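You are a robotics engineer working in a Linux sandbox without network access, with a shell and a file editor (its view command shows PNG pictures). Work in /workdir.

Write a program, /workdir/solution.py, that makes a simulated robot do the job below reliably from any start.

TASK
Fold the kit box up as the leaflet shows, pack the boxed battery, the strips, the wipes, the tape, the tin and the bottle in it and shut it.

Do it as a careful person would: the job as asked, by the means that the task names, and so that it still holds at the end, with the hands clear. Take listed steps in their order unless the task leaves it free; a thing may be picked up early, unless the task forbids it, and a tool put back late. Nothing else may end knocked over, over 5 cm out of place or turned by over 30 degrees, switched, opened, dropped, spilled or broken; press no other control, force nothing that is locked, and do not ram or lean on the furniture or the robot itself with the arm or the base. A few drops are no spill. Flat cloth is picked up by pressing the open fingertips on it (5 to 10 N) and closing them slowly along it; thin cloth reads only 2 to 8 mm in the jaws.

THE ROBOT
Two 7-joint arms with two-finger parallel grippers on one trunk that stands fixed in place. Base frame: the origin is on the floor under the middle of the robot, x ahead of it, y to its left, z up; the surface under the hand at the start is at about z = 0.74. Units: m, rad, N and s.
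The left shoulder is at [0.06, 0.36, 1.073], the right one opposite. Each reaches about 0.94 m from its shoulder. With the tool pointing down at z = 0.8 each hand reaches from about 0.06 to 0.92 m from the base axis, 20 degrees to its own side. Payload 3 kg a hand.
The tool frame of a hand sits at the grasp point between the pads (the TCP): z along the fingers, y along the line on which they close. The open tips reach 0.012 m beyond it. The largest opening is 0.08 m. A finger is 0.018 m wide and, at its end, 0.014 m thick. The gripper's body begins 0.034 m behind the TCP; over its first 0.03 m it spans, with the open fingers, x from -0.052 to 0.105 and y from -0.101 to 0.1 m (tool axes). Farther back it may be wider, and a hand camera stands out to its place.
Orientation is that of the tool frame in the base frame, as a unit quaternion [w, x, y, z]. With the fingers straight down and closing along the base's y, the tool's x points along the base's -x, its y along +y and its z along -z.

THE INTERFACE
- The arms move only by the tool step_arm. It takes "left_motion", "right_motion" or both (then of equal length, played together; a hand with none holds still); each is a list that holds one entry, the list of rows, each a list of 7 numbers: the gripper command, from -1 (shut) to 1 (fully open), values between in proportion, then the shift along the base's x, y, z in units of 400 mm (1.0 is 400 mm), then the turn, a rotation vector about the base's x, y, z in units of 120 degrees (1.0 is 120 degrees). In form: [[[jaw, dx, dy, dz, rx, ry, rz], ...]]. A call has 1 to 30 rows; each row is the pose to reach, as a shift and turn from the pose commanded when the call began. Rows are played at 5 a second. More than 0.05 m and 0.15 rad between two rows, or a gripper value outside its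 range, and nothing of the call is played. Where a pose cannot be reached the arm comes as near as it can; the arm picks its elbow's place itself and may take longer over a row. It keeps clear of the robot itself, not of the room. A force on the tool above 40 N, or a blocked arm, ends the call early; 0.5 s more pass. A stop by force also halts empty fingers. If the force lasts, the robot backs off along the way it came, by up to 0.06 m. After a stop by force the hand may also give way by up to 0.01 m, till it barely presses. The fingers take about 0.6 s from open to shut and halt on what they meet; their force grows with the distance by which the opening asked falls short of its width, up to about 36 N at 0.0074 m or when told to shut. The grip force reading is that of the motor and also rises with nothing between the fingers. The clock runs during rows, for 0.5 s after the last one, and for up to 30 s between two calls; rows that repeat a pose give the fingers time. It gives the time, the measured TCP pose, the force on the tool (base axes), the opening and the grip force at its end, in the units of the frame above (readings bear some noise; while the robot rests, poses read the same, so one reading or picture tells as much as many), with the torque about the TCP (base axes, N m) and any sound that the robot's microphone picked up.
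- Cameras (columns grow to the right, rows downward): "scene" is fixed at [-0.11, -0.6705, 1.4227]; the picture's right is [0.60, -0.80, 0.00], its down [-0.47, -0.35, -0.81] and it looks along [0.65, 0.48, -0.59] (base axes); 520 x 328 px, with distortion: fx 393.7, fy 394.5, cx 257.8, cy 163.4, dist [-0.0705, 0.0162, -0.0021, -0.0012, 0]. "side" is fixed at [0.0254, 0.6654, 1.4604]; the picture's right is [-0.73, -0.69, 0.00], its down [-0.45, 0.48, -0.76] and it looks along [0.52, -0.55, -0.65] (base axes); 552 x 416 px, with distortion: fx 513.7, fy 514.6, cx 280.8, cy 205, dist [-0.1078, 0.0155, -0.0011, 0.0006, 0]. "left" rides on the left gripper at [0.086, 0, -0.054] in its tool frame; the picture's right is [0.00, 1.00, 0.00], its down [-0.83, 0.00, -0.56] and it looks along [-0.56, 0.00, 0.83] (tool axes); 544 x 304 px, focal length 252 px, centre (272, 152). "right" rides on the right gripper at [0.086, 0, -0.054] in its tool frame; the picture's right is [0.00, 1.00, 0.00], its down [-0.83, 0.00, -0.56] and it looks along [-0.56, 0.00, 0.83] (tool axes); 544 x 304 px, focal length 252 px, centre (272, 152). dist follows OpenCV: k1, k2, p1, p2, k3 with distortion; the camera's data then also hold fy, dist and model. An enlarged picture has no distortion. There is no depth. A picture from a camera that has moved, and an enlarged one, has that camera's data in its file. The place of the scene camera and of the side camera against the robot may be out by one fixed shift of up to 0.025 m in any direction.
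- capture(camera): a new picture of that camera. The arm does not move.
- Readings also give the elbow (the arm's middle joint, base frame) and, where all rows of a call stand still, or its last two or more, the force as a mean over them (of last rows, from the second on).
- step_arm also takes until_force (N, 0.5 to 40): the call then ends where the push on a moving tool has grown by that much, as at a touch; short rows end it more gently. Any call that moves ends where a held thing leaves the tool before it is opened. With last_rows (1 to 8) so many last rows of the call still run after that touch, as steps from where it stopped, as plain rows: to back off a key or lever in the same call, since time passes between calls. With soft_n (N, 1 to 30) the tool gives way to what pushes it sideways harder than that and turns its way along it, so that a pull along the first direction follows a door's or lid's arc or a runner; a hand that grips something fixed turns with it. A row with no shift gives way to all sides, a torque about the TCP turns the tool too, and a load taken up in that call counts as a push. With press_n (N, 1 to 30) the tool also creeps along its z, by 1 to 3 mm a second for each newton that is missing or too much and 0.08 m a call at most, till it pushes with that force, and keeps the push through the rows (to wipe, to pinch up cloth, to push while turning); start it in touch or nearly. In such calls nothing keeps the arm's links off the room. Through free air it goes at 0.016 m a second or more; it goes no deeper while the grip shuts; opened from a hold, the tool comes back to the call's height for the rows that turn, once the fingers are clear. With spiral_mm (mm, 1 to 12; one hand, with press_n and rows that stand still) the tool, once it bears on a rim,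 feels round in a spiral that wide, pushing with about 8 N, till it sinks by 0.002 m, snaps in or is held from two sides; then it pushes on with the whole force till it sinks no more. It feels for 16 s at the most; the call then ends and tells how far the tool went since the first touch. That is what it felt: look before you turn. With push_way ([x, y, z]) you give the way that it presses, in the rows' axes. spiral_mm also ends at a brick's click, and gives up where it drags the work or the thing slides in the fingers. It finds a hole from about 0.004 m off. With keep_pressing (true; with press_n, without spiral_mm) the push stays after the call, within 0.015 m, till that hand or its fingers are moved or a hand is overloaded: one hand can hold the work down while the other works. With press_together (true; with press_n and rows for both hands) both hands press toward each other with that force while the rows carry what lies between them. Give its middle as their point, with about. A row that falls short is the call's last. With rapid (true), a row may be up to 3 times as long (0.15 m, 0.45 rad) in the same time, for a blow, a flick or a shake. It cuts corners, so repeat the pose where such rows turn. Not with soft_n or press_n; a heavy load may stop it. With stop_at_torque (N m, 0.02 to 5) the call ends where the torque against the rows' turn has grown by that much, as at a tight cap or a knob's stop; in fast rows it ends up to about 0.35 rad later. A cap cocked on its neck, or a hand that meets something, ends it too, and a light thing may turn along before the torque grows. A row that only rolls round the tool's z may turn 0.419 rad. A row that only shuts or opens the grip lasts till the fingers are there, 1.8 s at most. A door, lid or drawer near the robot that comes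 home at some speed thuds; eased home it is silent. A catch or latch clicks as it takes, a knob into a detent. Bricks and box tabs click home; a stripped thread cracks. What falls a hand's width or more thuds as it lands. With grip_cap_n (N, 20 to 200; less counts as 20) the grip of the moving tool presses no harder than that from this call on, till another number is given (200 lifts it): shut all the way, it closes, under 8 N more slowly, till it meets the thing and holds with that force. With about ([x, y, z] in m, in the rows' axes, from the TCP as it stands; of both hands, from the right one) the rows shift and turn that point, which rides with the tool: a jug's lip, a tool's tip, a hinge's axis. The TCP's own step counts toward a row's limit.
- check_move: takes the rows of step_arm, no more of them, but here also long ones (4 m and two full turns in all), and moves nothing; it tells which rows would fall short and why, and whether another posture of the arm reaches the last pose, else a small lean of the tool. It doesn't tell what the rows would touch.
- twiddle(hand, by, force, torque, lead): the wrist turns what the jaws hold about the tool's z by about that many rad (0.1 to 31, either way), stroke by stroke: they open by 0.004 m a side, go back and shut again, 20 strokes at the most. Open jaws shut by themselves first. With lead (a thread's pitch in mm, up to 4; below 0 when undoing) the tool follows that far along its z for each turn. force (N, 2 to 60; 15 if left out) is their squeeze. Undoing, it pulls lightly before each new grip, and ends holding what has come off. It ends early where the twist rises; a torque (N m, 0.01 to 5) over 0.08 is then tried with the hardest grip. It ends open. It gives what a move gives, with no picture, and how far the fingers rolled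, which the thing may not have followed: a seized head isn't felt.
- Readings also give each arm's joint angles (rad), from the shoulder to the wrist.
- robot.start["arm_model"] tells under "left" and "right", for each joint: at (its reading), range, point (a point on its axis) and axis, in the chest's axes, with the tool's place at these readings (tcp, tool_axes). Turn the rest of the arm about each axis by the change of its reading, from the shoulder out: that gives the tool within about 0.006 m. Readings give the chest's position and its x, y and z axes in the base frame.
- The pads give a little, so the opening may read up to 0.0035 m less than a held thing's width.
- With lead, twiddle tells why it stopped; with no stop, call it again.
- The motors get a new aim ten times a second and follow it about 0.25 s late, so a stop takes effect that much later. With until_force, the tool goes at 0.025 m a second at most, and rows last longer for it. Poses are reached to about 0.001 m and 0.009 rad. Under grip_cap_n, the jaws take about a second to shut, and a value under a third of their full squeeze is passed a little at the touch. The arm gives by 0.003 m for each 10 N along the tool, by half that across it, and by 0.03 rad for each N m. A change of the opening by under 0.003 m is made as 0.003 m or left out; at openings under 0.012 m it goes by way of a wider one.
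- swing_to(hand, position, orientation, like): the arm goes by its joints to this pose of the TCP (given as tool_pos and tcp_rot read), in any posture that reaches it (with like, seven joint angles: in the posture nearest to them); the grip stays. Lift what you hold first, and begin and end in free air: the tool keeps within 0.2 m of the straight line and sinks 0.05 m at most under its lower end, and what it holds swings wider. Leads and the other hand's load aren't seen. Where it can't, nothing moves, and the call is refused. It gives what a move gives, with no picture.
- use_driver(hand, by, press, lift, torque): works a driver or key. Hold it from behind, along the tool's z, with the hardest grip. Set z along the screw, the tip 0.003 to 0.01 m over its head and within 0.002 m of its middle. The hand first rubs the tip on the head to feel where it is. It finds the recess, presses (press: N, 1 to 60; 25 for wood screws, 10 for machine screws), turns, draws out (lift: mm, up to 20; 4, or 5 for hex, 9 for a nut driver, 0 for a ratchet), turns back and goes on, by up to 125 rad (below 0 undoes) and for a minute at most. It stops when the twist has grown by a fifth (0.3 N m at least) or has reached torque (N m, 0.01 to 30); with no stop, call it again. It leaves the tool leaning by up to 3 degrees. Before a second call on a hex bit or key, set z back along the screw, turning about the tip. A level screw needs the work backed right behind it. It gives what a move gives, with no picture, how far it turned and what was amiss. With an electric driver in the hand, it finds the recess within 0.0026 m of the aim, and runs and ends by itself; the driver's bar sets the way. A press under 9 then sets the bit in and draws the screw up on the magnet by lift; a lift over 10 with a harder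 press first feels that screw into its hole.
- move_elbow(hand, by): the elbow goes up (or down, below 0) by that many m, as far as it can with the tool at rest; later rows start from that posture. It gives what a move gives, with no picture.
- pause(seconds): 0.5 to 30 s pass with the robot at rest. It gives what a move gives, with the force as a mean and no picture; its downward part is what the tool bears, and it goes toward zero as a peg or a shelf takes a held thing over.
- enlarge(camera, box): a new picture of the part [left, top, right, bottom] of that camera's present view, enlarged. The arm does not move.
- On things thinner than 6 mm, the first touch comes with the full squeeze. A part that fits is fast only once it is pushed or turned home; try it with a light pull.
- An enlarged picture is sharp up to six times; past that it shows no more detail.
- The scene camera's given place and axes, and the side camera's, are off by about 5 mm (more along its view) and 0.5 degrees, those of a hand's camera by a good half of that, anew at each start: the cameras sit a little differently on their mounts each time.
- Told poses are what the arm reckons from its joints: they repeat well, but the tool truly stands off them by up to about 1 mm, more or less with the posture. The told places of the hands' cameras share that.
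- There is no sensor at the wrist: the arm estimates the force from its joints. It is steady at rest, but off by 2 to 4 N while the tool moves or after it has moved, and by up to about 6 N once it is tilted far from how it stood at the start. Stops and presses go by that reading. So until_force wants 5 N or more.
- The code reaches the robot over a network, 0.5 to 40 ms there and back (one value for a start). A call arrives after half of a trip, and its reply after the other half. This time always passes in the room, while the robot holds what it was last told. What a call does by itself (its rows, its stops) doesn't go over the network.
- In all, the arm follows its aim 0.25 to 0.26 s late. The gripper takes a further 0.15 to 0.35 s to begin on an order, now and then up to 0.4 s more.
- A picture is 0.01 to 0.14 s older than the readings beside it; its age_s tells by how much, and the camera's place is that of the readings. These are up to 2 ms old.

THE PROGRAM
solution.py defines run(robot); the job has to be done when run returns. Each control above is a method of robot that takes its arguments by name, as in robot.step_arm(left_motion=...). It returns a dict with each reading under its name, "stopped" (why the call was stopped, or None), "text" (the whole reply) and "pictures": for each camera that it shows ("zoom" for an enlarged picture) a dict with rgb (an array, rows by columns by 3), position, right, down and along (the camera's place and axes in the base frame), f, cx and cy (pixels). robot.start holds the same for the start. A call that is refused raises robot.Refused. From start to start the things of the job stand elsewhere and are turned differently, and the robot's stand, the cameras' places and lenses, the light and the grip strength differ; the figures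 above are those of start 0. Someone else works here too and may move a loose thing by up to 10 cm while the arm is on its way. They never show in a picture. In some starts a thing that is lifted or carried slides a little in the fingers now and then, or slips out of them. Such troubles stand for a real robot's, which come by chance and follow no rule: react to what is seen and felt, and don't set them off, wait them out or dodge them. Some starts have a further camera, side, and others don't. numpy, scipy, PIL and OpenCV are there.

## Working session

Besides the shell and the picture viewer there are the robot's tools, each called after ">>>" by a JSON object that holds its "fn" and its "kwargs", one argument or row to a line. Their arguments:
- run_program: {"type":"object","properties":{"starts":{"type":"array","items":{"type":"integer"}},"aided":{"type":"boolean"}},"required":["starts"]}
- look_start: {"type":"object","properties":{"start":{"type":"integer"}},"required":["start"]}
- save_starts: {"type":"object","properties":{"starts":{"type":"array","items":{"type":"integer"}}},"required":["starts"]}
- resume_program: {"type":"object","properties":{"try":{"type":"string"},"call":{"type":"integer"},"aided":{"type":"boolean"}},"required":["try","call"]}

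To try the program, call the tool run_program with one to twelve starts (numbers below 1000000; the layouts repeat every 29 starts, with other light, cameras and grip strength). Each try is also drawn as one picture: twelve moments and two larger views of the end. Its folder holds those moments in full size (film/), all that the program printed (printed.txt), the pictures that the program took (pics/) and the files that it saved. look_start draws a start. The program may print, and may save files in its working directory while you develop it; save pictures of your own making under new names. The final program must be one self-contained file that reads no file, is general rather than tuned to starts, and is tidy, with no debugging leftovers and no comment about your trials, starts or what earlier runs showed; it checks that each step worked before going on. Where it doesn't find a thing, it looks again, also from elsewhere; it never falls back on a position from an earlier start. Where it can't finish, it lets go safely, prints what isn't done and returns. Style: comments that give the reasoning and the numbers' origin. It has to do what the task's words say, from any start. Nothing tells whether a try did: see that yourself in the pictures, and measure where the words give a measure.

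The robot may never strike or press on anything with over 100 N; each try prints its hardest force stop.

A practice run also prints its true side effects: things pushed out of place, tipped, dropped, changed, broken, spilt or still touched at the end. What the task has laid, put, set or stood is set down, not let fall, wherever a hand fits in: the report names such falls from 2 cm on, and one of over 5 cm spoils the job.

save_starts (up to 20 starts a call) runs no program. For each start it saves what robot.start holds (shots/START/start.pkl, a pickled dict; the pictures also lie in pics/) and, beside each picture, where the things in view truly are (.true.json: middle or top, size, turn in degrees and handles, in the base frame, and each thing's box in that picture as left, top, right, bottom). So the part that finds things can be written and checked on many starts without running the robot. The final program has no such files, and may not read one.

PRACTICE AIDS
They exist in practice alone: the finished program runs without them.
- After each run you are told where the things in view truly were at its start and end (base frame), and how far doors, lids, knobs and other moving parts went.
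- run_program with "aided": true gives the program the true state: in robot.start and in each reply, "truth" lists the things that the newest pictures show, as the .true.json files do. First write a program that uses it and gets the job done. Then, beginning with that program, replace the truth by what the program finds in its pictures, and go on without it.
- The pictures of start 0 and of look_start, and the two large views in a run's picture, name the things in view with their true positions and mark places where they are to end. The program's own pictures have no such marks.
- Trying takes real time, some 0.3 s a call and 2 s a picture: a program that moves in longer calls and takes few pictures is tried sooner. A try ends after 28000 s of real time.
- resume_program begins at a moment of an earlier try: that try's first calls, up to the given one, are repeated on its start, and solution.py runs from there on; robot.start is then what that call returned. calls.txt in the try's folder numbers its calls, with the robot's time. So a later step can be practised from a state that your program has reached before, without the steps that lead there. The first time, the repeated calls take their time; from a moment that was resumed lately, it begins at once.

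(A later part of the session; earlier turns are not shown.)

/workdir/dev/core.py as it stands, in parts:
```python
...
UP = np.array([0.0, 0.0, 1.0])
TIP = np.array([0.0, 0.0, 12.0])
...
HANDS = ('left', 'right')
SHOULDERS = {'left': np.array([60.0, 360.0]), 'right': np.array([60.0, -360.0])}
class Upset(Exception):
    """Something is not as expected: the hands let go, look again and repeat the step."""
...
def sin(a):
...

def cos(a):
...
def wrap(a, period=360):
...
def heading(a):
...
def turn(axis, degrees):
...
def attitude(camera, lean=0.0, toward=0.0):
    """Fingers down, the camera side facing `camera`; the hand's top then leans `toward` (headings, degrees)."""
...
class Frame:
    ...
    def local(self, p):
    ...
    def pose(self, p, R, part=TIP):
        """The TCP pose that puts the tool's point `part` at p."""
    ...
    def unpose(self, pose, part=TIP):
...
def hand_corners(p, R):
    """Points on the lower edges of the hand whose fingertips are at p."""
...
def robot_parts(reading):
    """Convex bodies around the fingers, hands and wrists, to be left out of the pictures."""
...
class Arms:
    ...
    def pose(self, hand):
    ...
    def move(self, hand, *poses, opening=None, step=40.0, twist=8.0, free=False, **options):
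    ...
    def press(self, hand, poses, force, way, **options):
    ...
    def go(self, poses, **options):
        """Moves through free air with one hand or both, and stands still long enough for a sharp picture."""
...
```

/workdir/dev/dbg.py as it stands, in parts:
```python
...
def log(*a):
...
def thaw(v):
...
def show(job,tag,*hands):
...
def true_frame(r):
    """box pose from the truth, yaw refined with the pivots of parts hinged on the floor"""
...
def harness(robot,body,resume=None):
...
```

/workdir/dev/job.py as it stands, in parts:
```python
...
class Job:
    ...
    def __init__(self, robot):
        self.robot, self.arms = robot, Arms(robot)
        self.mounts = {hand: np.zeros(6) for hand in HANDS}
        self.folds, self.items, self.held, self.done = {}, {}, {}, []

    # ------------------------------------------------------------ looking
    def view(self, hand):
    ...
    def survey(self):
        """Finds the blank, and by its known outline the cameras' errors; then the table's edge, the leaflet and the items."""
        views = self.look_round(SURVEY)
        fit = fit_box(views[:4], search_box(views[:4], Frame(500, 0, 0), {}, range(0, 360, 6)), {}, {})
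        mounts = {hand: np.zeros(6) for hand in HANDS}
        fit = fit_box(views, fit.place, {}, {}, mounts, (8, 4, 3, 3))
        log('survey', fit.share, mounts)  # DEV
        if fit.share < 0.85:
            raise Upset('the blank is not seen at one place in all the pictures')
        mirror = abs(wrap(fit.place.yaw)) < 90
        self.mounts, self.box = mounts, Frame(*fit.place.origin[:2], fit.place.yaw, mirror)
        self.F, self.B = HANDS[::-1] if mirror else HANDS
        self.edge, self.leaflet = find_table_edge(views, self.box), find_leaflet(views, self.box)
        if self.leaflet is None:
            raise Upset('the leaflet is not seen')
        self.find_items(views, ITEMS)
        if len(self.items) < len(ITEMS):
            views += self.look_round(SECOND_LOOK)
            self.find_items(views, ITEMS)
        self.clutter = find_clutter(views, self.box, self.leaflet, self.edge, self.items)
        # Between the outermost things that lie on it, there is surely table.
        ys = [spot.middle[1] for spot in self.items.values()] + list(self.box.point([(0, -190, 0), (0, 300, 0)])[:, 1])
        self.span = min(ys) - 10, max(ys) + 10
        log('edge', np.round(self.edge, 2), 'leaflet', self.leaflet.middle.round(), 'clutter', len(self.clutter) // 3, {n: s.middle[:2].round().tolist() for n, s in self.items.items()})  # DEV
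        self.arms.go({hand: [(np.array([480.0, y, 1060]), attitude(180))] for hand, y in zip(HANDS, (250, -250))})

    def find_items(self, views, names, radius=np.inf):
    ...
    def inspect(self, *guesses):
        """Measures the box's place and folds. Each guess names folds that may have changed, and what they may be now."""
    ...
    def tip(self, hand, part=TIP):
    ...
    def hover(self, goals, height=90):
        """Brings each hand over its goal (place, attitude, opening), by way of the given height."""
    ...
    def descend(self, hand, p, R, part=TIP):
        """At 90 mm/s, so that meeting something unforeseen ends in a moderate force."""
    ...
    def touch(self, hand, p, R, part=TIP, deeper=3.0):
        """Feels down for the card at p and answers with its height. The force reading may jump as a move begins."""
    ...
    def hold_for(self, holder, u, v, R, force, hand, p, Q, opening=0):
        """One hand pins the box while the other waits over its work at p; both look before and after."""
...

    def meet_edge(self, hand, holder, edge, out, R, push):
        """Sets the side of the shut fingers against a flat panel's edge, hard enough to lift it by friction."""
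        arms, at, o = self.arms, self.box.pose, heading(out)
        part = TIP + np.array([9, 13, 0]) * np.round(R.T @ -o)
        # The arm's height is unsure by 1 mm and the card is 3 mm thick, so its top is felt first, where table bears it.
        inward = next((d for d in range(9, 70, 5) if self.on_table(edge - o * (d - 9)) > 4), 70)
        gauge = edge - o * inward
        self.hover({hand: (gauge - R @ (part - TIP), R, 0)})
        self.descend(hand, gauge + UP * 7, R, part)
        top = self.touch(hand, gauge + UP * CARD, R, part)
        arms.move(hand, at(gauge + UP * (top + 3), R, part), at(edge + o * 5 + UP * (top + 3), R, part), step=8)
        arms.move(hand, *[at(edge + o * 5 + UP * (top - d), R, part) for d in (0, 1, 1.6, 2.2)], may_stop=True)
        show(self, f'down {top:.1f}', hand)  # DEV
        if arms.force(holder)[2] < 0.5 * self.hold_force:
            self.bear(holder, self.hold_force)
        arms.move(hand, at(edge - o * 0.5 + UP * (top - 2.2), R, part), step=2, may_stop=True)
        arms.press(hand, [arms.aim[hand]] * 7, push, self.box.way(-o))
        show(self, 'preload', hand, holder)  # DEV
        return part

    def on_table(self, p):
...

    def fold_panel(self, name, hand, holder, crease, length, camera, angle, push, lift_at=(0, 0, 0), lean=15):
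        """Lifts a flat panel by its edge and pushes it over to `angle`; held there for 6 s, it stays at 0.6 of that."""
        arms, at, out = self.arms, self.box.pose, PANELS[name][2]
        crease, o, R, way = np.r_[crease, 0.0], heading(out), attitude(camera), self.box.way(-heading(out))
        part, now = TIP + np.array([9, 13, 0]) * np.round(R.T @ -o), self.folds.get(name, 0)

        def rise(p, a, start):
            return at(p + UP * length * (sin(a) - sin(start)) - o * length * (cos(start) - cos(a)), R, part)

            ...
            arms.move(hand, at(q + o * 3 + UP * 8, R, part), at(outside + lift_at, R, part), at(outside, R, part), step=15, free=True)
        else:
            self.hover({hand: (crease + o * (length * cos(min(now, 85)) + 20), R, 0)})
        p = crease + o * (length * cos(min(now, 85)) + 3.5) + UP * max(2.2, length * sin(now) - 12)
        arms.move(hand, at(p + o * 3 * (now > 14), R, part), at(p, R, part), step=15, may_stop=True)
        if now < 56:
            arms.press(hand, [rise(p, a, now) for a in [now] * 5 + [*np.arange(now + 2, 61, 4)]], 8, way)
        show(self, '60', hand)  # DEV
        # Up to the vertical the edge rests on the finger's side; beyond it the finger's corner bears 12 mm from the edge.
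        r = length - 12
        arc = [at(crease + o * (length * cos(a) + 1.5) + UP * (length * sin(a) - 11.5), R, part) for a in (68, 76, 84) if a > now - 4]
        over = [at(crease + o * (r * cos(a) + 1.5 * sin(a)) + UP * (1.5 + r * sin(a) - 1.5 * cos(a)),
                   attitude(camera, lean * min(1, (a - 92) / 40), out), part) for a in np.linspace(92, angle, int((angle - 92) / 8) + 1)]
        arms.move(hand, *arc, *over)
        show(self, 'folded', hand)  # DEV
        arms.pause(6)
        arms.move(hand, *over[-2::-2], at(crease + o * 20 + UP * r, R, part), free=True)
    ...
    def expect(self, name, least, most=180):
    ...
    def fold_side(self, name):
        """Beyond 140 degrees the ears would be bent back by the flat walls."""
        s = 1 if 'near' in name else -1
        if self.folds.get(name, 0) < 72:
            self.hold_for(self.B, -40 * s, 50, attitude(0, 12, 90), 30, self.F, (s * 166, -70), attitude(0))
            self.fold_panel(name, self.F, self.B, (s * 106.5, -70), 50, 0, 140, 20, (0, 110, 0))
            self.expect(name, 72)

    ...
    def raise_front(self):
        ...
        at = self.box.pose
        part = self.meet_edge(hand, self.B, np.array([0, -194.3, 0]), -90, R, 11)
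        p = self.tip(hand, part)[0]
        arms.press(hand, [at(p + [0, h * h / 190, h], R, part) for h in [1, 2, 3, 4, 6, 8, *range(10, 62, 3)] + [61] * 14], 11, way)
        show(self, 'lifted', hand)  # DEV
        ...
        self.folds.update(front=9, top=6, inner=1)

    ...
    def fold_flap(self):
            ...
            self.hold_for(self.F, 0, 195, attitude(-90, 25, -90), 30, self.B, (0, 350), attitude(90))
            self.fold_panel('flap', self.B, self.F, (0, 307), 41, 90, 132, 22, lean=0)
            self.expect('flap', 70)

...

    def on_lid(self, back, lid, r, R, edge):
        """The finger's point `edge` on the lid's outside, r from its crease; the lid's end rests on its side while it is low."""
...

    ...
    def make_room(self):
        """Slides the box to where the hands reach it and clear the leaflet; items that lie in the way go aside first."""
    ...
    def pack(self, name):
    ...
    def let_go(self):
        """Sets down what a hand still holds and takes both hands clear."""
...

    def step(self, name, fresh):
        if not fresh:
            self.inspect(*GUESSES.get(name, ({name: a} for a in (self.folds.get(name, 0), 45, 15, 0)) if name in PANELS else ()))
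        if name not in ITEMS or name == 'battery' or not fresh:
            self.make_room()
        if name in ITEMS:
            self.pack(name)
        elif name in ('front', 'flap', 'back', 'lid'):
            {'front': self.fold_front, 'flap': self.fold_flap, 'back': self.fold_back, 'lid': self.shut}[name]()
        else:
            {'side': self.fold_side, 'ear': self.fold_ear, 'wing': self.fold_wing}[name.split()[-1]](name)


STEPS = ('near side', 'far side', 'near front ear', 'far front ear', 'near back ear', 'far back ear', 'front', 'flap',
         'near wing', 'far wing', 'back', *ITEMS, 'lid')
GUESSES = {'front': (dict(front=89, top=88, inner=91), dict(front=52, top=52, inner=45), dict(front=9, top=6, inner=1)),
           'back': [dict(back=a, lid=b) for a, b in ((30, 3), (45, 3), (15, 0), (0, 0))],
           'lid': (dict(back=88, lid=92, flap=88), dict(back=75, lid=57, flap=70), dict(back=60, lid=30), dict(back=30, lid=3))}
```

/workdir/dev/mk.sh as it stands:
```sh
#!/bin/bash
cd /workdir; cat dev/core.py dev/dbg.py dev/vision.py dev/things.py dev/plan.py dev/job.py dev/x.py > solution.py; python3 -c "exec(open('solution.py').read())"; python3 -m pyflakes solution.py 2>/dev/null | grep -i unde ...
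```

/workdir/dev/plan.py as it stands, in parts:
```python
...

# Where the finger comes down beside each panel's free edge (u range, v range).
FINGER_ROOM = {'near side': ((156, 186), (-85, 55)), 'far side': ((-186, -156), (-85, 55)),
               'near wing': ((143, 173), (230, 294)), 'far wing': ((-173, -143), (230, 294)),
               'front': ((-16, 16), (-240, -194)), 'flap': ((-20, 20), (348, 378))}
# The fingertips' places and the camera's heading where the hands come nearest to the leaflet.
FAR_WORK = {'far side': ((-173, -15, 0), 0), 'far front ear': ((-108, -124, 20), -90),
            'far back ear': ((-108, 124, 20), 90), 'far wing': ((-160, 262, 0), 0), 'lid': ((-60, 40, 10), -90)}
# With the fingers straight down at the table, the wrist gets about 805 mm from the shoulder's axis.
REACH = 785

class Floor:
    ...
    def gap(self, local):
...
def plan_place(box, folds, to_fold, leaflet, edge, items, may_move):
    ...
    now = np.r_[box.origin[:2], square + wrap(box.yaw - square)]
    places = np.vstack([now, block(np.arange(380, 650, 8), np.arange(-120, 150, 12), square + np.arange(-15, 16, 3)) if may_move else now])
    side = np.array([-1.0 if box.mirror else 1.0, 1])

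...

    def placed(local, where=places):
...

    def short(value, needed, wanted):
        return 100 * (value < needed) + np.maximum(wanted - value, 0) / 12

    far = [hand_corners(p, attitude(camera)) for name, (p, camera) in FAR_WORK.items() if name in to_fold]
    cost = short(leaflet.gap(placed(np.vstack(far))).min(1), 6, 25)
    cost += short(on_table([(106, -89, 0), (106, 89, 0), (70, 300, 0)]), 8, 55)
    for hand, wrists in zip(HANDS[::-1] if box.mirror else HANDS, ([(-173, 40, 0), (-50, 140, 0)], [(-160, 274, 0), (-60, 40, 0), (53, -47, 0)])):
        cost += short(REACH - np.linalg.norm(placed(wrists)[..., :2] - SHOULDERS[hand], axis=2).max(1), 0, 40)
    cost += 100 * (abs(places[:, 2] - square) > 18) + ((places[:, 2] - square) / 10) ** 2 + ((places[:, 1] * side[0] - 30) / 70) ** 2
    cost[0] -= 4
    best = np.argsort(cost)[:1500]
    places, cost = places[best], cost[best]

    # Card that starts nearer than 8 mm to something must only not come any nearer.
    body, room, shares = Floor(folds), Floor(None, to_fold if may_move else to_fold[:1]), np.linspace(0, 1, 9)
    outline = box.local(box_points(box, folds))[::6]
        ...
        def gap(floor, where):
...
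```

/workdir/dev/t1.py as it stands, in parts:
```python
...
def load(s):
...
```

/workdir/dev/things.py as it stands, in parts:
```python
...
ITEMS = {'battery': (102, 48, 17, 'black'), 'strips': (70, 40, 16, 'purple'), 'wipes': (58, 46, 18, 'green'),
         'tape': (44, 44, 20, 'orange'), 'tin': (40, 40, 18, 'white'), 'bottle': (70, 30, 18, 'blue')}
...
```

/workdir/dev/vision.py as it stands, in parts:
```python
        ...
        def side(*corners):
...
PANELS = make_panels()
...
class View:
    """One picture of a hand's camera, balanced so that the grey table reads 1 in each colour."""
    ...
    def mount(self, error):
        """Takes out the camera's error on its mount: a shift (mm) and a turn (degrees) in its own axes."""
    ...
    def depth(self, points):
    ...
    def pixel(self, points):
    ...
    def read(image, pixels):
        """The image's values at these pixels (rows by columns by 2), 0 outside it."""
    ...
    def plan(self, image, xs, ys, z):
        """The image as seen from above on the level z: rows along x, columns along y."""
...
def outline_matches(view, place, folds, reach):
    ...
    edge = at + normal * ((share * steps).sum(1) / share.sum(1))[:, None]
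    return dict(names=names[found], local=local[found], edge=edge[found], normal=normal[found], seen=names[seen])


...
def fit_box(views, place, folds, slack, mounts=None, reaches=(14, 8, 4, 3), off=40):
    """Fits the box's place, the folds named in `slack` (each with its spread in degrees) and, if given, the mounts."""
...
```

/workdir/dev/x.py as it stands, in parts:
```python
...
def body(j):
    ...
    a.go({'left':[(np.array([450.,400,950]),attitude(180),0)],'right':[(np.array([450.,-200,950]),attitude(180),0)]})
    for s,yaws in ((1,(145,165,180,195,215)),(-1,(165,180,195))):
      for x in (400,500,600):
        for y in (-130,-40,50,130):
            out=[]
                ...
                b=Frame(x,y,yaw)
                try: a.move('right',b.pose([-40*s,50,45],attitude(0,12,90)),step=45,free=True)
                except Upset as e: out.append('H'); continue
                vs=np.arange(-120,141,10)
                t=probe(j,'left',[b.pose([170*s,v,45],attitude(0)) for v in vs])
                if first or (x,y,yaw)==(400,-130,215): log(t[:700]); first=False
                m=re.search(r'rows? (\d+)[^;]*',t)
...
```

```bash
cd /workdir && python3 - <<'E'
p='dev/x.py'; s=open(p).read()
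s=s.replace("((1,(145,165,180,195,215)),(-1,(165,180,195)))","((1,(142,160,180,200,218)),)").replace("(400,500,600)","(390,480,570,660)").replace("(-130,-40,50,130)","(-130,-60,0,60,130)")
s=s.replace("attitude(0,12,90)","attitude(0,25,155)").replace("[170*s,v,45]","[142*s,v,75]")
s=s.replace("if first or (x,y,yaw)==(400,-130,215): log(t[:700]); first=False","pass")
open(p,'w').write(s)
E
dev/mk.sh
cat > dev/t9.py <<'E'
exec(open('/workdir/dev/t1.py').read().split("if __name__")[0])
import glob
def recs(run,s):
    v=pickle.load(open(glob.glob(f'/workdir/runs/{run}_start{s}*')[0]+'/views.pkl','rb'))
    for x in v: x['view']=View(x['picture'],x['hand'],x['mount'],robot_parts(x['reading'])); x['box']=thaw(x['box'])
    return v
if __name__=='__main__':
  for s in (61,80,62,58):
    v=recs('052',s); print(s,[(x['n'],x['hand'][0]) for x in v][:14])
    k=[i for i,x in enumerate(v) if x['box'] is not None][0]
    T=true_frame({'truth':[t for x in v[:4] for t in x['truth']]})
    views=[x['view'] for x in v[:k+4]]
    m={'left':np.zeros(6),'right':np.zeros(6)}
    f=fit_box(views,v[k]['box'],{},{},m,(8,4,3,3))
    print(' old',[np.round(x['mount'],1) for x in v[k:k+2]]); print(' new',[np.round(a,1) for a in m.values()],round(f.share,2),np.round(T.local(f.place.origin),1))
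    groups=[]
    for x in v[k:]:
        if groups and groups[-1][-1]['n']==x['n']-1: groups[-1].append(x)
        else: groups.append([x])
    for g in groups:
        ts=[t for x in g for t in x['truth']]
        if not any(t['name']=='kit box' for t in ts): continue
        T=true_frame({'truth':ts}); o=''
        for mm in (None,m):
            for x in g: x['view'].mount(mm[x['hand']] if mm else x['mount'])
            f=fit_box([x['view'] for x in g],g[0]['box'],g[0]['folds'],{n:1 for n in g[0]['folds']},reaches=(12,6,4,3),off=3)
            o+=f"   {f.share:.2f} {np.round(T.local(f.place.origin)[:2],1)} {wrap(f.place.yaw-T.yaw):.1f}"
        if s in (61,80): print('  ',g[0]['n'],len(g),round(g[0]['view'].place[2]-740),o)
E
python3 dev/t9.py
```

```text
23:07:33
61 [(2, 'l'), (3, 'r'), (5, 'l'), (6, 'r'), (8, 'l'), (9, 'r'), (11, 'l'), (12, 'r'), (16, 'l'), (17, 'r'), (19, 'l'), (20, 'r'), (25, 'l'), (41, 'l')]
 old [array([-1. ,  0.6,  0.1,  0.1,  0.1,  0.1]), array([ 0.4,  1.3,  1.4,  0.1,  0. , -0.4])]
 new [array([-2. , -0.2, -0.2,  0. ,  0.2,  0.1]), array([-0.3, -0.9,  1.8, -0. ,  0.1, -0.4])] 0.99 [0.4 0.4 0. ]
   16 2 342    1.00 [-0.4 -0.4] 0.2   1.00 [-0.  0.] 0.2
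   19 2 156    0.82 [-0.  -0.5] 0.1   0.94 [ 0.4 -0.1] 0.3
   25 1 156    1.00 [ 0.6 -0.1] 0.1   1.00 [1.1 0.3] 0.2
   41 2 341    0.99 [ 0.4 -0.2] 0.3   1.00 [0.8 0.2] 0.2
   44 2 156    0.85 [-0.1 -1. ] 0.6   0.89 [-0.  -0.2] 0.6
   51 2 342    0.99 [-0.4 -0.6] 0.3   0.99 [ 0.  -0.2] 0.3
   54 2 155    0.87 [-2.1 -0.9] 0.3   0.80 [-1.4  0.3] 0.3
   60 1 156    0.96 [-1.  -1.6] 0.2   0.96 [-0.5 -0.6] 0.3
   76 2 342    0.98 [-0.4 -0.9] 0.5   0.99 [ 0.  -0.5] 0.5
   79 2 155    0.81 [-0.3 -1.5] 0.5   0.74 [-0.4 -1. ] 0.7
   86 2 342    0.99 [-0.4 -0. ] 0.3   0.99 [0.1 0.3] 0.3
   89 2 155    0.73 [-0.7  1.2] 0.6   0.97 [0.3 0.4] 0.1
   95 1 155    0.96 [ 0.8 -1.7] 0.1   0.98 [ 0.  -1.2] 0.2
   105 1 140    0.80 [-0.3  1.1] 0.2   0.78 [0.2 0.6] 0.3
   115 2 154    0.87 [-1.  -0.6] 0.1   0.93 [0. 0.] 0.1
   121 1 148    0.90 [-1.6  1.2] -0.1   0.89 [-0.1 -0.5] 0.1
   131 1 138    0.53 [-0.3  0.9] 0.4   0.57 [-0.7  1.5] 0.3
80 [(2, 'l'), (3, 'r'), (5, 'l'), (6, 'r'), (8, 'l'), (9, 'r'), (11, 'l'), (12, 'r'), (16, 'l'), (17, 'r'), (19, 'l'), (20, 'r'), (25, 'l'), (41, 'l')]
 old [array([ 0.1,  3.6, -0.7, -0.2,  0.1,  0.1]), array([ 1.6,  1.7, -1.7,  0.1, -0.1, -0.3])]
 new [array([ 0.2,  4.5, -1.3, -0.1,  0.1, -0. ]), array([ 0.1,  0.6, -0.9,  0. , -0.1, -0.2])] 1.0 [ 0.4 -0.4  0. ]
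   16 2 345    1.00 [ 0.6 -1.1] 0.1   1.00 [ 0.4 -0.6] 0.1
   19 2 160    0.62 [ 0.6 -0.3] 0.8   0.99 [ 0.6 -0.4] 0.3
   25 1 160    1.00 [2.2 0.7] -0.0   1.00 [ 1.3 -0.1] 0.1
   41 2 345    0.99 [ 0.3 -0.5] 0.1   0.98 [ 0.1 -0.1] 0.1
   46 1 137    1.00 [1.3 1.7] 0.2   1.00 [-0.2  1.5] 0.3
   52 2 345    1.00 [ 0.4 -0.2] 0.1   0.99 [-0.4  0.9] 0.0
   61 2 345    0.98 [ 0.1 -0.7] 0.1   0.99 [-0.1 -0.2] 0.1
   64 2 159    0.75 [0.1 0.6] 0.3   0.82 [-0.7  0.2] 0.5
   71 2 345    0.98 [-0.8 -0.5] 0.1   0.99 [-1.1 -0.2] 0.1
   74 2 159    0.75 [-0.4 -2.3] 0.1   0.88 [-1.1  0.1] 0.2
   80 1 160    0.96 [-0.2  0.5] -0.0   1.00 [-1.1  0.3] 0.1
   96 2 345    0.95 [ 0.1 -1.1] 0.2   0.98 [-0.3 -0.8] 0.2
   99 2 158    0.94 [-0.5 -0.4] 0.4   0.91 [ 0.4 -0.4] 0.3
   105 1 159    1.00 [ 1.1 -0.5] 0.2   0.84 [ 1.1 -1.8] 0.3
   115 1 144    0.76 [1.9 0.6] 0.1   0.70 [1.3 1.2] 0.2
   125 2 157    0.88 [-1.4 -0.4] 0.6   0.92 [-1.5 -0.8] 0.3
   131 1 153    0.89 [-0.9 -0. ] 0.2   0.94 [-1.2 -1.3] -0.1
   141 1 141    0.73 [1.4 0. ] 0.5   0.67 [0.4 0.5] 0.5
   151 2 342    0.98 [ 0.7 -0.9] 0.6   1.00 [ 0.7 -0.6] 0.6
62 [(3, 'l'), (4, 'r'), (6, 'l'), (7, 'r'), (9, 'l'), (10, 'r'), (12, 'l'), (13, 'r'), (17, 'l'), (18, 'r'), (20, 'l'), (21, 'r'), (26, 'r'), (42, 'l')]
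 old [array([-1.7, -0.2, -4. , -0.1, -0.2, -0.1]), array([1.5, 1.8, 3.4, 0.3, 0.1, 0.2])]
 new [array([-2. , -0.6, -4.2, -0.1, -0.1, -0.1]), array([1. , 1.2, 3.4, 0.2, 0.1, 0.1])] 1.0 [-0.4 -0.5  0. ]
58 [(2, 'l'), (3, 'r'), (5, 'l'), (6, 'r'), (8, 'l'), (9, 'r'), (11, 'l'), (12, 'r'), (16, 'l'), (17, 'r'), (19, 'l'), (20, 'r'), (25, 'l')]
 old [array([ 0.7,  1.6, -0.6, -0.2,  0. ,  0.5]), array([ 1. ,  1.1, 10.6,  0. , -0. ,  0.2])]
 new [array([ 1.1,  0.8, -0.8, -0.3, -0. ,  0.4]), array([ 0.4,  0.2, 11. , -0.1,  0. ,  0.2])] 0.99 [0.8 1.4 0. ]
```

>>> {"fn": "run_program", "kwargs": {
  "starts": [62],
  "aided": true
}}

```text
start 62: the program ran to its end; ended at 144 s after 192 calls; force stops 0; side effects: none; picture: runs/054_start62/film.png
truly, at the start (base frame, m): kit box middle [0.655, 0.051, 0.741], turned 31.0 degrees; boxed battery middle [0.612, 0.437, 0.748], turned -43.0 degrees; kit box inside top [0.654, 0.052, 0.743], turned 31.0 degrees; strips middle [0.799, -0.278, 0.748], turned -91.0 degrees; wipes middle [0.73, 0.357, 0.749], turned -114.0 degrees; tape middle [0.611, -0.301, 0.75], turned 176.0 degrees; tin middle [0.819, 0.348, 0.749], turned -170.0 degrees; bottle middle [0.569, -0.4, 0.749], turned 76.0 degrees; kit box left front ear middle [0.603, -0.116, 0.741], turned to -0.0 degrees (shut 90.0, open 0.0); kit box inner wall middle [0.744, -0.095, 0.741], turned to -0.0 degrees (shut 90.0, open 0.0); kit box wall top middle [0.729, -0.071, 0.741], turned to -0.0 degrees (shut 90.0, open 0.0); kit box front wall middle [0.715, -0.047, 0.741], turned to -0.0 degrees (shut 90.0, open 0.0); kit box left side middle [0.543, -0.018, 0.741], turned to 0.0 degrees (shut 90.0, open 0.0); kit box right front ear middle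 [0.827, 0.021, 0.741], turned to -0.0 degrees (shut 90.0, open 0.0); kit box left back ear middle [0.483, 0.079, 0.741], turned to 0.0 degrees (shut 90.0, open 0.0); kit box back wall middle [0.595, 0.148, 0.741], turned to -0.0 degrees (shut 90.0, open 0.0)
truly, at the end (base frame, m): kit box middle [0.655, 0.051, 0.741], turned 31.0 degrees; boxed battery middle [0.612, 0.437, 0.748], turned -43.0 degrees; kit box inside top [0.654, 0.052, 0.743], turned 31.0 degrees; strips middle [0.799, -0.278, 0.748], turned -91.0 degrees; wipes middle [0.73, 0.357, 0.749], turned -114.0 degrees; tape middle [0.611, -0.301, 0.75], turned 176.0 degrees; tin middle [0.819, 0.348, 0.749], turned -170.0 degrees; bottle middle [0.569, -0.4, 0.749], turned 76.0 degrees; kit box right side middle [0.767, 0.119, 0.741], turned to 0.0 degrees (shut 90.0, open 0.0); kit box front wall middle [0.715, -0.047, 0.741], turned to -0.0 degrees (shut 90.0, open 0.0); kit box back wall middle [0.595, 0.148, 0.741], turned to -0.0 degrees (shut 90.0, open 0.0); kit box right front ear middle [0.827, 0.021, 0.741], turned to -0.0 degrees (shut 90.0, open 0.0); kit box right back ear middle [0.708, 0.216, 0.741], turned to 0.0 degrees (shut 90.0, open 0.0); kit box wall top middle [0.729, -0.071, 0.741], turned to -0.0 degrees (shut 90.0, open 0.0); kit box inner wall middle [0.744, -0.095, 0.741], turned to -0.0 degrees (shut 90.0, open 0.0); kit box left side middle [0.543, -0.018, 0.741], turned to 0.0 degrees (shut 90.0, open 0.0)
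truly, parts that move: kit box left front ear turns from 90 (shut) to 0 (open) degrees: -0 at the start, -0 to -0 on the way, -0 at the end; kit box inner wall turns from 90 (shut) to 0 (open) degrees: -0 at the start, -0 to -0 on the way, -0 at the end; kit box wall top turns from 90 (shut) to 0 (open) degrees: -0 at the start, -0 to -0 on the way, -0 at the end; kit box front wall turns from 90 (shut) to 0 (open) degrees: -0 at the start, -0 to -0 on the way, -0 at the end; kit box left side turns from 90 (shut) to 0 (open) degrees: 0 at the start, 0 to 0 on the way, 0 at the end; kit box right front ear turns from 90 (shut) to 0 (open) degrees: -0 at the start, -0 to -0 on the way, -0 at the end; kit box left back ear turns from 90 (shut) to 0 (open) degrees: 0 at the start, 0 to 0 on the way, 0 at the end; kit box back wall turns from 90 (shut) to 0 (open) degrees: -0 at the start, -0 to -0 on the way, -0 at the end
```

```bash
cd /workdir && cut -c1-200 runs/054_start62/log.txt | grep -v '#' | head -60
```

```text
1 390 -130 ['ok', 'ok', 'ok', 'ok', 'ok']
1 390 -60 ['ok', 'ok', 'ok', 'ok', 'ok']
1 390 0 ['ok', 'ok', 'ok', 'ok', 'ok']
1 390 60 ['ok', 'ok', 'ok', 'ok', 'ok']
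1 390 130 ['ok', '-120r', '-120r', '-120r', '-20b']
1 480 -130 ['ok', 'ok', 'ok', 'ok', 'ok']
1 480 -60 ['ok', 'ok', 'ok', 'ok', 'ok']
1 480 0 ['ok', 'ok', 'ok', 'ok', 'ok']
1 480 60 ['ok', 'ok', 'ok', 'ok', '60a']
1 480 130 ['ok', 'ok', 'ok', 'ok', '10a']
1 570 -130 ['ok', 'ok', 'ok', 'ok', '110r']
1 570 -60 ['ok', 'ok', 'ok', 'ok', '0a']
1 570 0 ['ok', 'ok', 'ok', '70a', '-30a']
1 570 60 ['ok', 'ok', 'ok', '30a', '-40a']
1 570 130 ['ok', 'ok', 'ok', '30a', 'H']
1 660 -130 ['ok', 'ok', '60a', '-30a', '-90a']
1 660 -60 ['ok', 'ok', '70a', '-30a', 'H']
1 660 0 ['ok', 'ok', '60a', 'H', 'H']
1 660 60 ['ok', 'ok', '70a', 'H', 'H']
1 660 130 ['ok', 'ok', 'H', 'H', 'H']
```

```bash
cd /workdir && python3 - <<'E'
p='dev/plan.py'; s=open(p).read()
a=s.index("# Where the finger comes down"); b=s.index("# With the fingers straight down")
s=s[:a]+'''# Where the finger comes down beside each panel's free edge (u range, v range).
FINGER_ROOM = {'near side': ((156, 182), (-85, 85)), 'far side': ((-182, -156), (-85, 50)),
               'near wing': ((143, 176), (238, 286)), 'far wing': ((-169, -143), (192, 292)),
               'front': ((-16, 16), (-240, -194)), 'flap': ((-20, 20), (348, 378))}
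# Where each step takes a hand (0: F, 1: B) farthest out and nearest to the leaflet: fingertips and camera's heading.
FAR_WORK = (('far side', 0, (-173, 35, 0), 0), ('far front ear', 0, (-108, -124, 20), -90), ('far back ear', 1, (-108, 124, 20), 90),
            ('near wing', 0, (-50, 140, 0), -90), ('far wing', 0, (50, 197, 0), 0), ('far wing', 1, (-160, 276, 0), 0),
            ('lid', 0, (-60, 40, 10), -90), ('lid', 1, (-60, 40, 10), -90), ('lid', 1, (-40, -26, 10), 0))
'''+s[b:]
a=s.index("    def short(value"); b=s.index("    best = np.argsort(cost)")
s=s[:a]+'''    def short(value, needed, wanted):
        # The place that the box has is judged 6 mm more leniently, or it would be moved again and again.
        return 100 * (value + 6 * (np.arange(len(value)) == 0) < needed) + np.maximum(wanted - value, 0) / 12

    work = [(HANDS[k != box.mirror], p, camera) for name, k, p, camera in FAR_WORK if name in to_fold]
    cost = short(leaflet.gap(placed(np.vstack([hand_corners(p, attitude(camera)) for _, p, camera in work]))).min(1), 10, 25)
    cost += short(on_table([(106, -89, 0), (106, 89, 0), (70, 300, 0)]), 10, 30)
    for hand in HANDS:
        wrists = placed([p for mine, p, _ in work if mine == hand])[..., :2]
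        cost += 1.5 * short(REACH - np.linalg.norm(wrists - SHOULDERS[hand], axis=2).max(1), 0, 60)
    # Turned the other way, the arms would meet at the far side.
    askew = (places[:, 2] - square) * side[0]
    cost += 100 * (abs(askew - 4) > 12) + (askew / 8) ** 2 + ((places[:, 1] * side[0] - 50) / 80) ** 2
    cost[0] -= 4 if 'far side' in to_fold else 10
'''+s[b:]
s=s.replace("square + np.arange(-15, 16, 3)","square + np.arange(-12, 13, 3)").replace("np.arange(-120, 150, 12)","np.arange(-168, 170, 12)")
open(p,'w').write(s)

p='dev/vision.py'; s=open(p).read()
s=s.replace('''    return dict(names=names[found], local=local[found], edge=edge[found], normal=normal[found], seen=names[seen])''',
'''    # The card is known to about 0.6 mm, which close by counts for more than the picture's one pixel.
    normal /= np.hypot(1, 0.6 * view.f / np.maximum(view.depth(points), 40))[:, None]
    return dict(names=names[found], local=local[found], edge=edge[found], normal=normal[found], seen=names[seen])''')
open(p,'w').write(s)

p='dev/job.py'; s=open(p).read()
s=s.replace('''        self.arms.go({hand: [(np.array([480.0, y, 1060]), attitude(180))] for hand, y in zip(HANDS, (250, -250))})
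''','''        # A close look tells a camera's shift on its mount from its turn.
        self.arms.go({hand: [(np.array([480.0, y, 1060]), attitude(180))] for hand, y in zip(HANDS, (250, -250))})
        self.hover({self.F: ((40, -110), attitude(0), 0), self.B: ((40, 230), attitude(0), 0)})
        views, mounts = views[:8] + [self.view(hand) for hand in HANDS], dict(mounts)
        fit = fit_box(views, self.box, {}, {}, mounts, (6, 4, 3))
        log('survey', fit.share, mounts)  # DEV
        if fit.share > 0.93:
            self.mounts, self.box = mounts, fit.place
''')
a=s.index("        self.hover({hand: (gauge - R"); b=s.index("        top = self.touch(hand, gauge")
s=s[:a]+'''        # The hand goes across low down, where its wrist passes under the other arm.
        p, Q = self.tip(hand, part)
        arms.go({hand: [at([p[0], p[1], 30], Q, part), at(gauge + UP * 30, R, part)]})
        self.descend(hand, gauge + UP * 7, R, part)
'''+s[b:]
s=s.replace('''        show(self, 'preload', hand, holder)  # DEV
        return part
''','''        show(self, 'preload', hand, holder)  # DEV
        return top - 2.2
''')
s=s.replace('''        part = self.meet_edge(hand, self.B, np.array([0, -194.3, 0]), -90, R, 11)
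''','''        part = TIP - [0, 13, 0]
        self.meet_edge(hand, self.B, np.array([0, -194.3, 0]), -90, R, part, 14)
''').replace("+ [61] * 14], 11, way)","+ [61] * 14], 14, way)")
s=s.replace("def meet_edge(self, hand, holder, edge, out, R, push):","def meet_edge(self, hand, holder, edge, out, R, part, push):").replace('''        part = TIP + np.array([9, 13, 0]) * np.round(R.T @ -o)
        # The arm's''','''        # The arm's''')
a=s.index("    def fold_panel"); b=s.index("        # Up to the vertical")
s=s[:a]+'''    def fold_panel(self, name, hand, holder, crease, aside, length, camera, angle, lean=0):
        """Lifts a flat panel by its edge and pushes it over to `angle`; held there for 6 s, it stays at 0.6 of that.

        The hard pushes go through `crease`, in line with the holder, or they would spin the box. The last part is
        done `aside` from there, where the two hands can pass each other.
        """
        arms, at, out = self.arms, self.box.pose, PANELS[name][2]
        crease, o, R, way = np.r_[crease, 0.0], heading(out), attitude(camera), self.box.way(-heading(out))
        part, now = TIP + np.array([9, 13, 0]) * np.round(R.T @ -o), self.folds.get(name, 0)

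        def rise(p, a, start):
            return at(p + UP * length * (sin(a) - sin(start)) - o * length * (cos(start) - cos(a)), R, part)

        if now < 9:
            # The crease takes up to 6.5 N at the edge, and friction gives half of the push. That carries the edge to
            # 32 degrees, from where it springs back to 12 mm above the table: enough for the finger's side.
            push = 22 if name == 'flap' else 20
            low = self.meet_edge(hand, holder, crease + o * length, out, R, part, push)
            p = self.tip(hand, part)[0]
            arms.press(hand, [rise(p, a, 0) for a in [*np.arange(1, 10, 1.25), *range(10, 33, 2)] + [32] * 6], push, way)
            show(self, 'lifted', hand)  # DEV
            q = self.box.unpose(arms.pose(hand), part)[0]
            give = (q - crease) @ o - np.sqrt(max(length ** 2 - (q[2] - low) ** 2, 0))
            if abs(give) > 9:
                raise Upset(f'the {name} did not come up')
            crease, now = crease + o * (give + 1), 15
            arms.move(hand, at(q + o * 3 + UP * 8, R, part), at(crease + o * (length + 7) + UP * (q[2] + 8), R, part), step=15, free=True)
        else:
            self.hover({hand: (crease + o * (length * cos(min(now, 85)) + 22), R, 0)}, 60)
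        p = crease + o * (length * cos(min(now, 85)) + 3.5) + UP * max(2.5, length * sin(now) - 12)
        arms.move(hand, at(p + o * 3, R, part), at(p, R, part), step=15, may_stop=True)
        if now < 50:
            arms.press(hand, [rise(p, a, now) for a in [now] * 5 + [*np.arange(now + 2, 54, 3)]], 11, way)
        show(self, '54', hand)  # DEV
        crease, p = crease + aside, crease + o * (length * cos(max(now, 58)) + 1.5) + UP * (length * sin(max(now, 58)) - 13)
        arms.move(hand, at(p, R, part), at(p + aside, R, part), step=12)
        show(self, 'aside', hand)  # DEV
'''+s[b:]
a=s.index("        if self.folds.get(name, 0) < 72:"); b=s.index("            self.expect(name, 72)")
s=s[:a]+'''        # The near side is folded by the hand that it points to, so that the arms don't cross.
        t = -1 if s > 0 and (self.box.axes[1, 0] > 0) ^ (self.F == 'left') ^ (self.misses % 2 == 1) else 1
        hand, holder = (self.F, self.B)[::t]
        if self.folds.get(name, 0) < 72:
            R = attitude(0, 25, 155 * t) if s > 0 else attitude(0, 12, 90)
            self.hold_for(holder, -40 * s, 47 * t, R, 30, hand, (s * 166, -70 * t), attitude(0))
            self.fold_panel(name, hand, holder, (s * 106.5, 38 * t), np.array([0, -108 * t, 0]), 50, 0, 140, 15)
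'''+s[b:]
s=s.replace("self.fold_panel('flap', self.B, self.F, (0, 307), 41, 90, 132, 22, lean=0)","self.fold_panel('flap', self.B, self.F, (0, 307), np.zeros(3), 41, 90, 132)")
a=s.index("        s = 1 if 'near' in name else -1\n        if self.folds.get(name, 0) < 89:"); b=s.index("    def on_lid")
s=s[:a]+'''        if self.folds.get(name, 0) >= 89:
            return
        if 'near' in name:
            self.hold_for(self.F, -50, 226, attitude(-90, 22, -90), 30, self.B, (156, 248), attitude(90))
            self.fold_panel(name, self.B, self.F, (102, 248), np.array([0, 26, 0]), 41.5, 90, 165)
        else:
            # With the hands' bodies along v, they stay clear of the leaflet.
            self.hold_for(self.F, 50, 197, attitude(0), 30, self.B, (-153, 276), attitude(0))
            self.fold_panel(name, self.B, self.F, (-102, 209), np.array([0, 65, 0]), 41.5, 0, 165, 20)
        self.expect(name, 89)

'''+s[b:]
s=s.replace("self.folds, self.items, self.held, self.done = {}, {}, {}, []","self.folds, self.items, self.held, self.done = {}, {}, {}, []\n        self.misses = 0")
a=s.index("    def step(self")
s=s[:a]+'''    def step(self, name, fresh):
        if name == 'survey':
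            return self.survey()
        if not fresh:
            self.inspect(*GUESSES.get(name, ({name: a} for a in (self.folds.get(name, 0), 45, 15, 0)) if name in PANELS else ()))
        if name not in ITEMS or name == 'battery' or not fresh:
            self.make_room()
        if name in ITEMS:
            self.pack(name)
        elif name in ('front', 'flap', 'back', 'lid'):
            {'front': self.fold_front, 'flap': self.fold_flap, 'back': self.fold_back, 'lid': self.shut}[name]()
        else:
            {'side': self.fold_side, 'ear': self.fold_ear, 'wing': self.fold_wing}[name.split()[-1]](name)

    def work(self, steps=None):
        for name in steps or STEPS:
            self.misses = 0
            for attempt in range(4):
                try:
                    log(f'==== {name} #{self.robot.n} t={self.arms.last["clock"]:.0f}')  # DEV
                    if attempt:
                        self.let_go()
                    self.step(name, not attempt)
                    self.done.append(name)
                    break
                except (Upset, self.robot.Refused) as why:
                    log('!!!! UPSET', why, traceback.extract_tb(why.__traceback__)[1:][-4:] and [f.name for f in traceback.extract_tb(why.__traceback__)[1:]])  # DEV
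                    self.misses += 'out of reach' in str(why)
            else:
                self.let_go()
                return


STEPS = ('survey', 'near side', 'far side', 'near front ear', 'far front ear', 'near back ear', 'far back ear', 'front', 'flap',
         'near wing', 'far wing', 'back', *ITEMS, 'lid')
'''+s[s.index("GUESSES = "):]
open(p,'w').write(s)
E
cat > dev/x.py <<'E'
def body(j):
    j.work()
def run(robot): harness(robot,body)
E
dev/mk.sh; cat dev/t8.py; cat dev/things.py
```

```text
23:12:02
exec(open('/workdir/dev/data.py').read())
exec(open('/workdir/dev/plan.py').read())
TO=['far side','near front ear','far front ear','near back ear','far back ear','front','flap','near wing','far wing','back','lid']
ims=[]; LAY={}
for s,views,T,place in all_views()[6:]:
    place=Frame(*place.origin[:2],place.yaw,abs(wrap(place.yaw))<90)
    if 'box leaflet' in T:
        x=T['box leaflet']; c=np.array(x.get('middle',x.get('centre')))[:2]*1000; a=x['yaw']+90; src='T'
    else:
        L=find_leaflet(views,place); src='v'
        if L is None: print(s,'no leaflet'); continue
        c=L.middle[:2]+L.axes[:2,0]*96.5; a=bearing(L.axes[:,0])
    f=c-heading(a)[:2]*96.5; L=Leaflet(f-heading(a+90)[:2]*224,f+heading(a+90)[:2]*224,740)
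    edge=(np.round((c[0]-512-30)/50)*50+30,0)
    items={n:Spot(np.array(T[tn]['centre'])*1000,T[tn]['yaw'],1) for n,tn in NAMES.items() if tn in T}
    LAY[s]=(place.origin,place.yaw,c,a,edge,{n:tuple(v) for n,v in items.items()})
    t0=time.time(); goal,blocked,cost=plan_place(place,{'near side':80},TO,L,edge,items,True)
    print(s,src,'from',np.round(place.origin[:2]),place.yaw,'to',goal.origin[:2],goal.yaw,'edge',edge[0],blocked,'%.1f %.2fs'%(cost,time.time()-t0))
    im=np.full((160,266,3),255,np.uint8); px=lambda P:np.int32(np.c_[(680-P[:,1])/5,(1000-P[:,0])/5]*8)
    for pl,col in((place,(200,200,200)),(goal,(200,120,0))):
        for b in solids(pl,{'near side':80}): cv2.polylines(im,[cv2.convexHull(px(b))],True,col,1,cv2.LINE_AA,3)
    for n,sp in items.items(): cv2.polylines(im,[cv2.convexHull(px(item_points(n,sp)))],True,(255,0,0) if n in blocked else (0,130,0),1,cv2.LINE_AA,3)
    cv2.polylines(im,[cv2.convexHull(px(block((0,193),(-224,224),(0,))@L.axes.T+L.middle))],True,(0,0,255),1,cv2.LINE_AA,3)
    im[int((1000-edge[0])/5)]=0; cv2.putText(im,str(s),(2,14),0,.5,(0,0,0)); ims.append(im)
sheet(ims,'/workdir/tmp/t.png',6); pickle.dump(LAY,open('/workdir/tmp/lay.pkl','wb'))


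# ---------------------------------------------------------------- the things to pack

# Length, width and height, and the colour that gives each away.
ITEMS = {'battery': (102, 48, 17, 'black'), 'strips': (70, 40, 16, 'purple'), 'wipes': (58, 46, 18, 'green'),
         'tape': (44, 44, 20, 'orange'), 'tin': (40, 40, 18, 'white'), 'bottle': (70, 30, 18, 'blue')}
ROUND = ('tape', 'tin')
Spot = collections.namedtuple('Spot', 'middle yaw score')


def footprints(name, yaw):
    """The item's convex parts seen from above, about its middle; the bottle is a body and a cap."""
    length, width = ITEMS[name][:2]
    if name in ROUND:
        return [np.array([heading(a) * width / 2 for a in range(0, 360, 15)])]
    parts = ((-35, 15, 15), (15, 35, 7)) if name == 'bottle' else ((-length / 2, length / 2, width / 2),)
    return [block((a, b), (-half, half), (0,)) @ turn(UP, yaw).T for a, b, half in parts]


def colours(view):
    r, g, b = cv2.split(view.rgb)
    light = view.light + 0.1
    plain = np.ptp(view.rgb, axis=2) < 0.13
    return dict(black=plain & (view.light < 0.53), dark=plain & (view.light < 0.68),
                purple=np.minimum(r, b) - g > 0.1 * light, green=g - np.maximum(r, b) > 0.14 * light,
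                orange=(view.warmth > 0.66 * light) & (r - g > 0.33 * light), blue=(b - g > 0.22 * light) & (g > r),
                white=(view.light > 1.33) & (abs(view.warmth) < 0.2 * light), glare=view.light > 1.55)


def filled(mask, convex=False):
    """The mask with its cracks closed and its holes filled."""
    mask = cv2.morphologyEx(np.uint8(mask), cv2.MORPH_CLOSE, np.ones((3, 3), np.uint8))
    for outline in cv2.findContours(mask, cv2.RETR_EXTERNAL, cv2.CHAIN_APPROX_SIMPLE)[0]:
        cv2.fillPoly(mask, [cv2.convexHull(outline) if convex else outline], 1)
    return mask


def fit_item(view, name, evidence, middle, yaws, cell, reach):
    """Slides the item's outline over the picture as seen from above on the level of the item's top."""
    length, _, height, _ = ITEMS[name]
    top = middle + UP * height / 2
    shrink = 1 - height / (view.place[2] - top[2] + height)
    slant = (view.place - top)[:2] * (1 - shrink)
    n, m = int((length * 0.56 + min(np.linalg.norm(slant), 45) + 6) / cell), int(reach / cell)
    steps = np.arange(-n - m, n + m + 1) * cell
    plan = view.plan(evidence, top[0] + steps, top[1] + steps, top[2])
    best, rim = Spot(middle, 0, -1), np.ones((2 * round(4.4 / cell) + 1,) * 2, np.uint8)
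    for yaw in yaws:
        face, body = np.zeros((2, 2 * n + 1, 2 * n + 1), np.uint8)
        for part in footprints(name, yaw):
            for image, corners in ((face, part[:, :2]), (body, np.vstack([part[:, :2], part[:, :2] * shrink + slant]))):
                cv2.fillConvexPoly(image, cv2.convexHull(np.int32((corners[:, ::-1] / cell + n) * 16)), 1, shift=4)
        # The sides of the tin and the bottle are about as grey as the table, so they tell nothing.
        inside, around = face if name in ('tin', 'bottle') else body, cv2.dilate(body, rim) - body
        score = cv2.matchTemplate(plan, np.float32(inside / inside.sum() - around / max(around.sum(), 1)), cv2.TM_CCORR) / 2
        i, j = np.unravel_index(score.argmax(), score.shape)
        if score[i, j] > best.score:
            best = Spot(middle + np.array([i - m, j - m, 0]) * cell, yaw, float(score[i, j]))
    return best


def find_item(view, name, level, near=None, radius=np.inf, key=None):
    """Every place where the picture shows the item lying on the given level, with a score of up to 1."""
    length, width, height = ITEMS[name][:3]
    key = key or ITEMS[name][3]
    if view.colours is None:
        view.colours = colours(view)
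    has = view.colours
    # The cartons bear white print and an orange stripe; the tape's top may be lost in glare.
    main = (has[key] | has['glare'] & ~has['white'] if name == 'tape' else has[key]) & view.free
    more = False if name in ROUND else has['white'] if name == 'bottle' else has['orange'] | has['white']
    seeds = filled(main, convex=name == 'tape')
    evidence = np.where(filled(seeds | more & view.free), 1, -1) * view.free
    _, _, stats, centres = cv2.connectedComponentsWithStats(seeds)
    spots = []
    for area, centre in zip(stats[1:, 4], centres[1:]):
        middle = view.ground(centre, level + height / 2)
        size = area * (view.depth(middle) / view.f) ** 3 * view.f / (view.place[2] - middle[2]) / (300 if key == 'blue' else length * width)
        if area < 12 or not 0.3 < size < 4 or near is not None and np.linalg.norm((middle - near)[:2]) > radius + length / 2:
            continue
        turns = [0] if name in ROUND else np.arange(0, 360 if name == 'bottle' else 180, 10)
        spot = fit_item(view, name, evidence, middle, turns, 2.5, 35)
        for span in (6, 2) if spot.score > 0.35 else ():
            turns = [0] if name in ROUND else spot.yaw + np.linspace(-span, span, 5)
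            spot = fit_item(view, name, evidence, spot.middle, turns, 0.8, 5)
        steps, top = np.arange(-38, 39, 2.0), spot.middle + UP * height / 2
        if name != 'tin' or view.plan(has['blue'], top[0] + steps, top[1] + steps, top[2]).mean() < 0.005:
            spots.append(spot)
    # Black turns to dark grey in a reflection, but shadows are dark grey too: the better of both readings counts.
    spots = sorted(spots + (find_item(view, name, level, near, radius, 'dark') if key == 'black' else []), key=lambda s: -s.score)
    return [spot for k, spot in enumerate(spots) if all(np.linalg.norm(spot.middle - s.middle) > 25 for s in spots[:k])]


def agree(views, name, level, possible):
    """Where the pictures agree that the item lies: look-alikes off the table's level shift from view to view."""
    spots = [(spot, view) for view in views for spot in find_item(view, name, level) if spot.score > 0.45 and possible(spot.middle)]
    groups = [[(other, view) for other, view in spots if np.linalg.norm(other.middle - spot.middle) < 14] for spot, _ in spots]
    group = max(groups, key=lambda g: sum(spot.score - 0.55 for spot, _ in g), default=[])
    if not any(spot.score > 0.7 for spot, _ in group):
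        return None
    return max(group, key=lambda g: g[0].score - np.linalg.norm(g[0].middle - g[1].place) / 2000)[0]


# ---------------------------------------------------------------- the room

class Leaflet:
    """The leaflet's stand: a wedge, 193 mm deep and 265 mm high, behind the foot of its printed face."""

    def __init__(self, a, b, level):
        self.half, self.middle = np.linalg.norm(b - a) / 2, np.r_[(a + b) / 2, level]
        self.axes = turn(UP, np.degrees(np.arctan2(*(b - a)[::-1])) - 90)

    def gap(self, points):
        """How far each point is from it, at least."""
        deep, aside, high = np.moveaxis((points - self.middle) @ self.axes, -1, 0)
        slope = (abs(deep - 96.5) - 96.5 * (1 - high / 265)) * cos(20)
        return np.where((slope > 0) & (abs(aside) > self.half), np.hypot(slope, abs(aside) - self.half),
                        np.maximum(slope, abs(aside) - self.half))


def find_leaflet(views, box):
    """Seen from above, only the foot of the big white sheet lies at the same place in all the pictures."""
    level, cell = box.origin[2], 3.0
    xs, ys, points = np.arange(box.origin[0], 1250, cell), np.arange(-650, 650, cell), []
    for view in views:
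        white = view.plan(filled((view.light > 1.33) & (abs(view.warmth) < 0.2 * view.light) & view.free), xs, ys, level) > 0.5
        white = cv2.morphologyEx(np.uint8(white), cv2.MORPH_OPEN, np.ones((3, 3), np.uint8))
        _, labels, stats, _ = cv2.connectedComponentsWithStats(white)
        sheet = (labels > 0) & (stats[labels, 4] * cell ** 2 > 8000)
        first, free = sheet.argmax(0), view.plan(view.free, xs, ys, level) > 0.99
        points += [(xs[i] - cell / 2, ys[j]) for j, i in enumerate(first) if i > 3 and free[i - 3, j]]
    points, best = np.array(points).reshape(-1, 2), []
    for angle in np.arange(-35, 35, 1.0) if len(points) else ():
        across = points @ heading(angle)[:2]
        counts, bins = np.histogram(across, np.arange(0, 1500, 3))
        peak = bins[np.convolve(counts, [1, 1, 1], 'same').argmax()] + 1.5
        best = max(best, points[abs(across - peak) < 5], key=len)
    if len(best) < 60:
        return None
    best = best[np.argsort(best[:, 1])]
    best = max(np.split(best, np.flatnonzero(np.diff(best[:, 1]) > 40) + 1), key=len)
    line = np.polyfit(best[:, 1], best[:, 0], 1)
    return Leaflet(*[np.array([np.polyval(line, y), y]) for y in best[[0, -1], 1]], level)


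def find_table_edge(views, box):
    """The table's near edge, as (x at y = 0, slope): a long step in brightness, at the same place in all the pictures."""
    xs, ys = np.arange(190, box.origin[0] - 40, 2.0), np.arange(-560, 440, 5.0)
    steps, best = [], (0, None)
    for view in views:
        plain = cv2.erode(np.uint8(view.free & ~view.card), np.ones((5, 5), np.uint8))
        light = np.where(view.plan(plain, xs, ys, box.origin[2]) > 0.99, view.plan(view.light, xs, ys, box.origin[2]), np.nan)
        steps.append(np.nan_to_num(np.clip(abs(light[4:] - light[:-4]) - 0.02, 0, 0.08)))
    for slope in np.arange(-0.1, 0.101, 0.01):
        shear = np.float32([[1, 0, 0], [-slope * 2.5, 1, -slope * ys[0] / 2]])
        score = sum(np.sqrt(cv2.warpAffine(step, shear, step.shape[::-1]).sum(1)) for step in steps)
        best = max(best, (score.max(), (xs[2 + score.argmax()], slope)), key=lambda b: b[0])
    return best[1]
```

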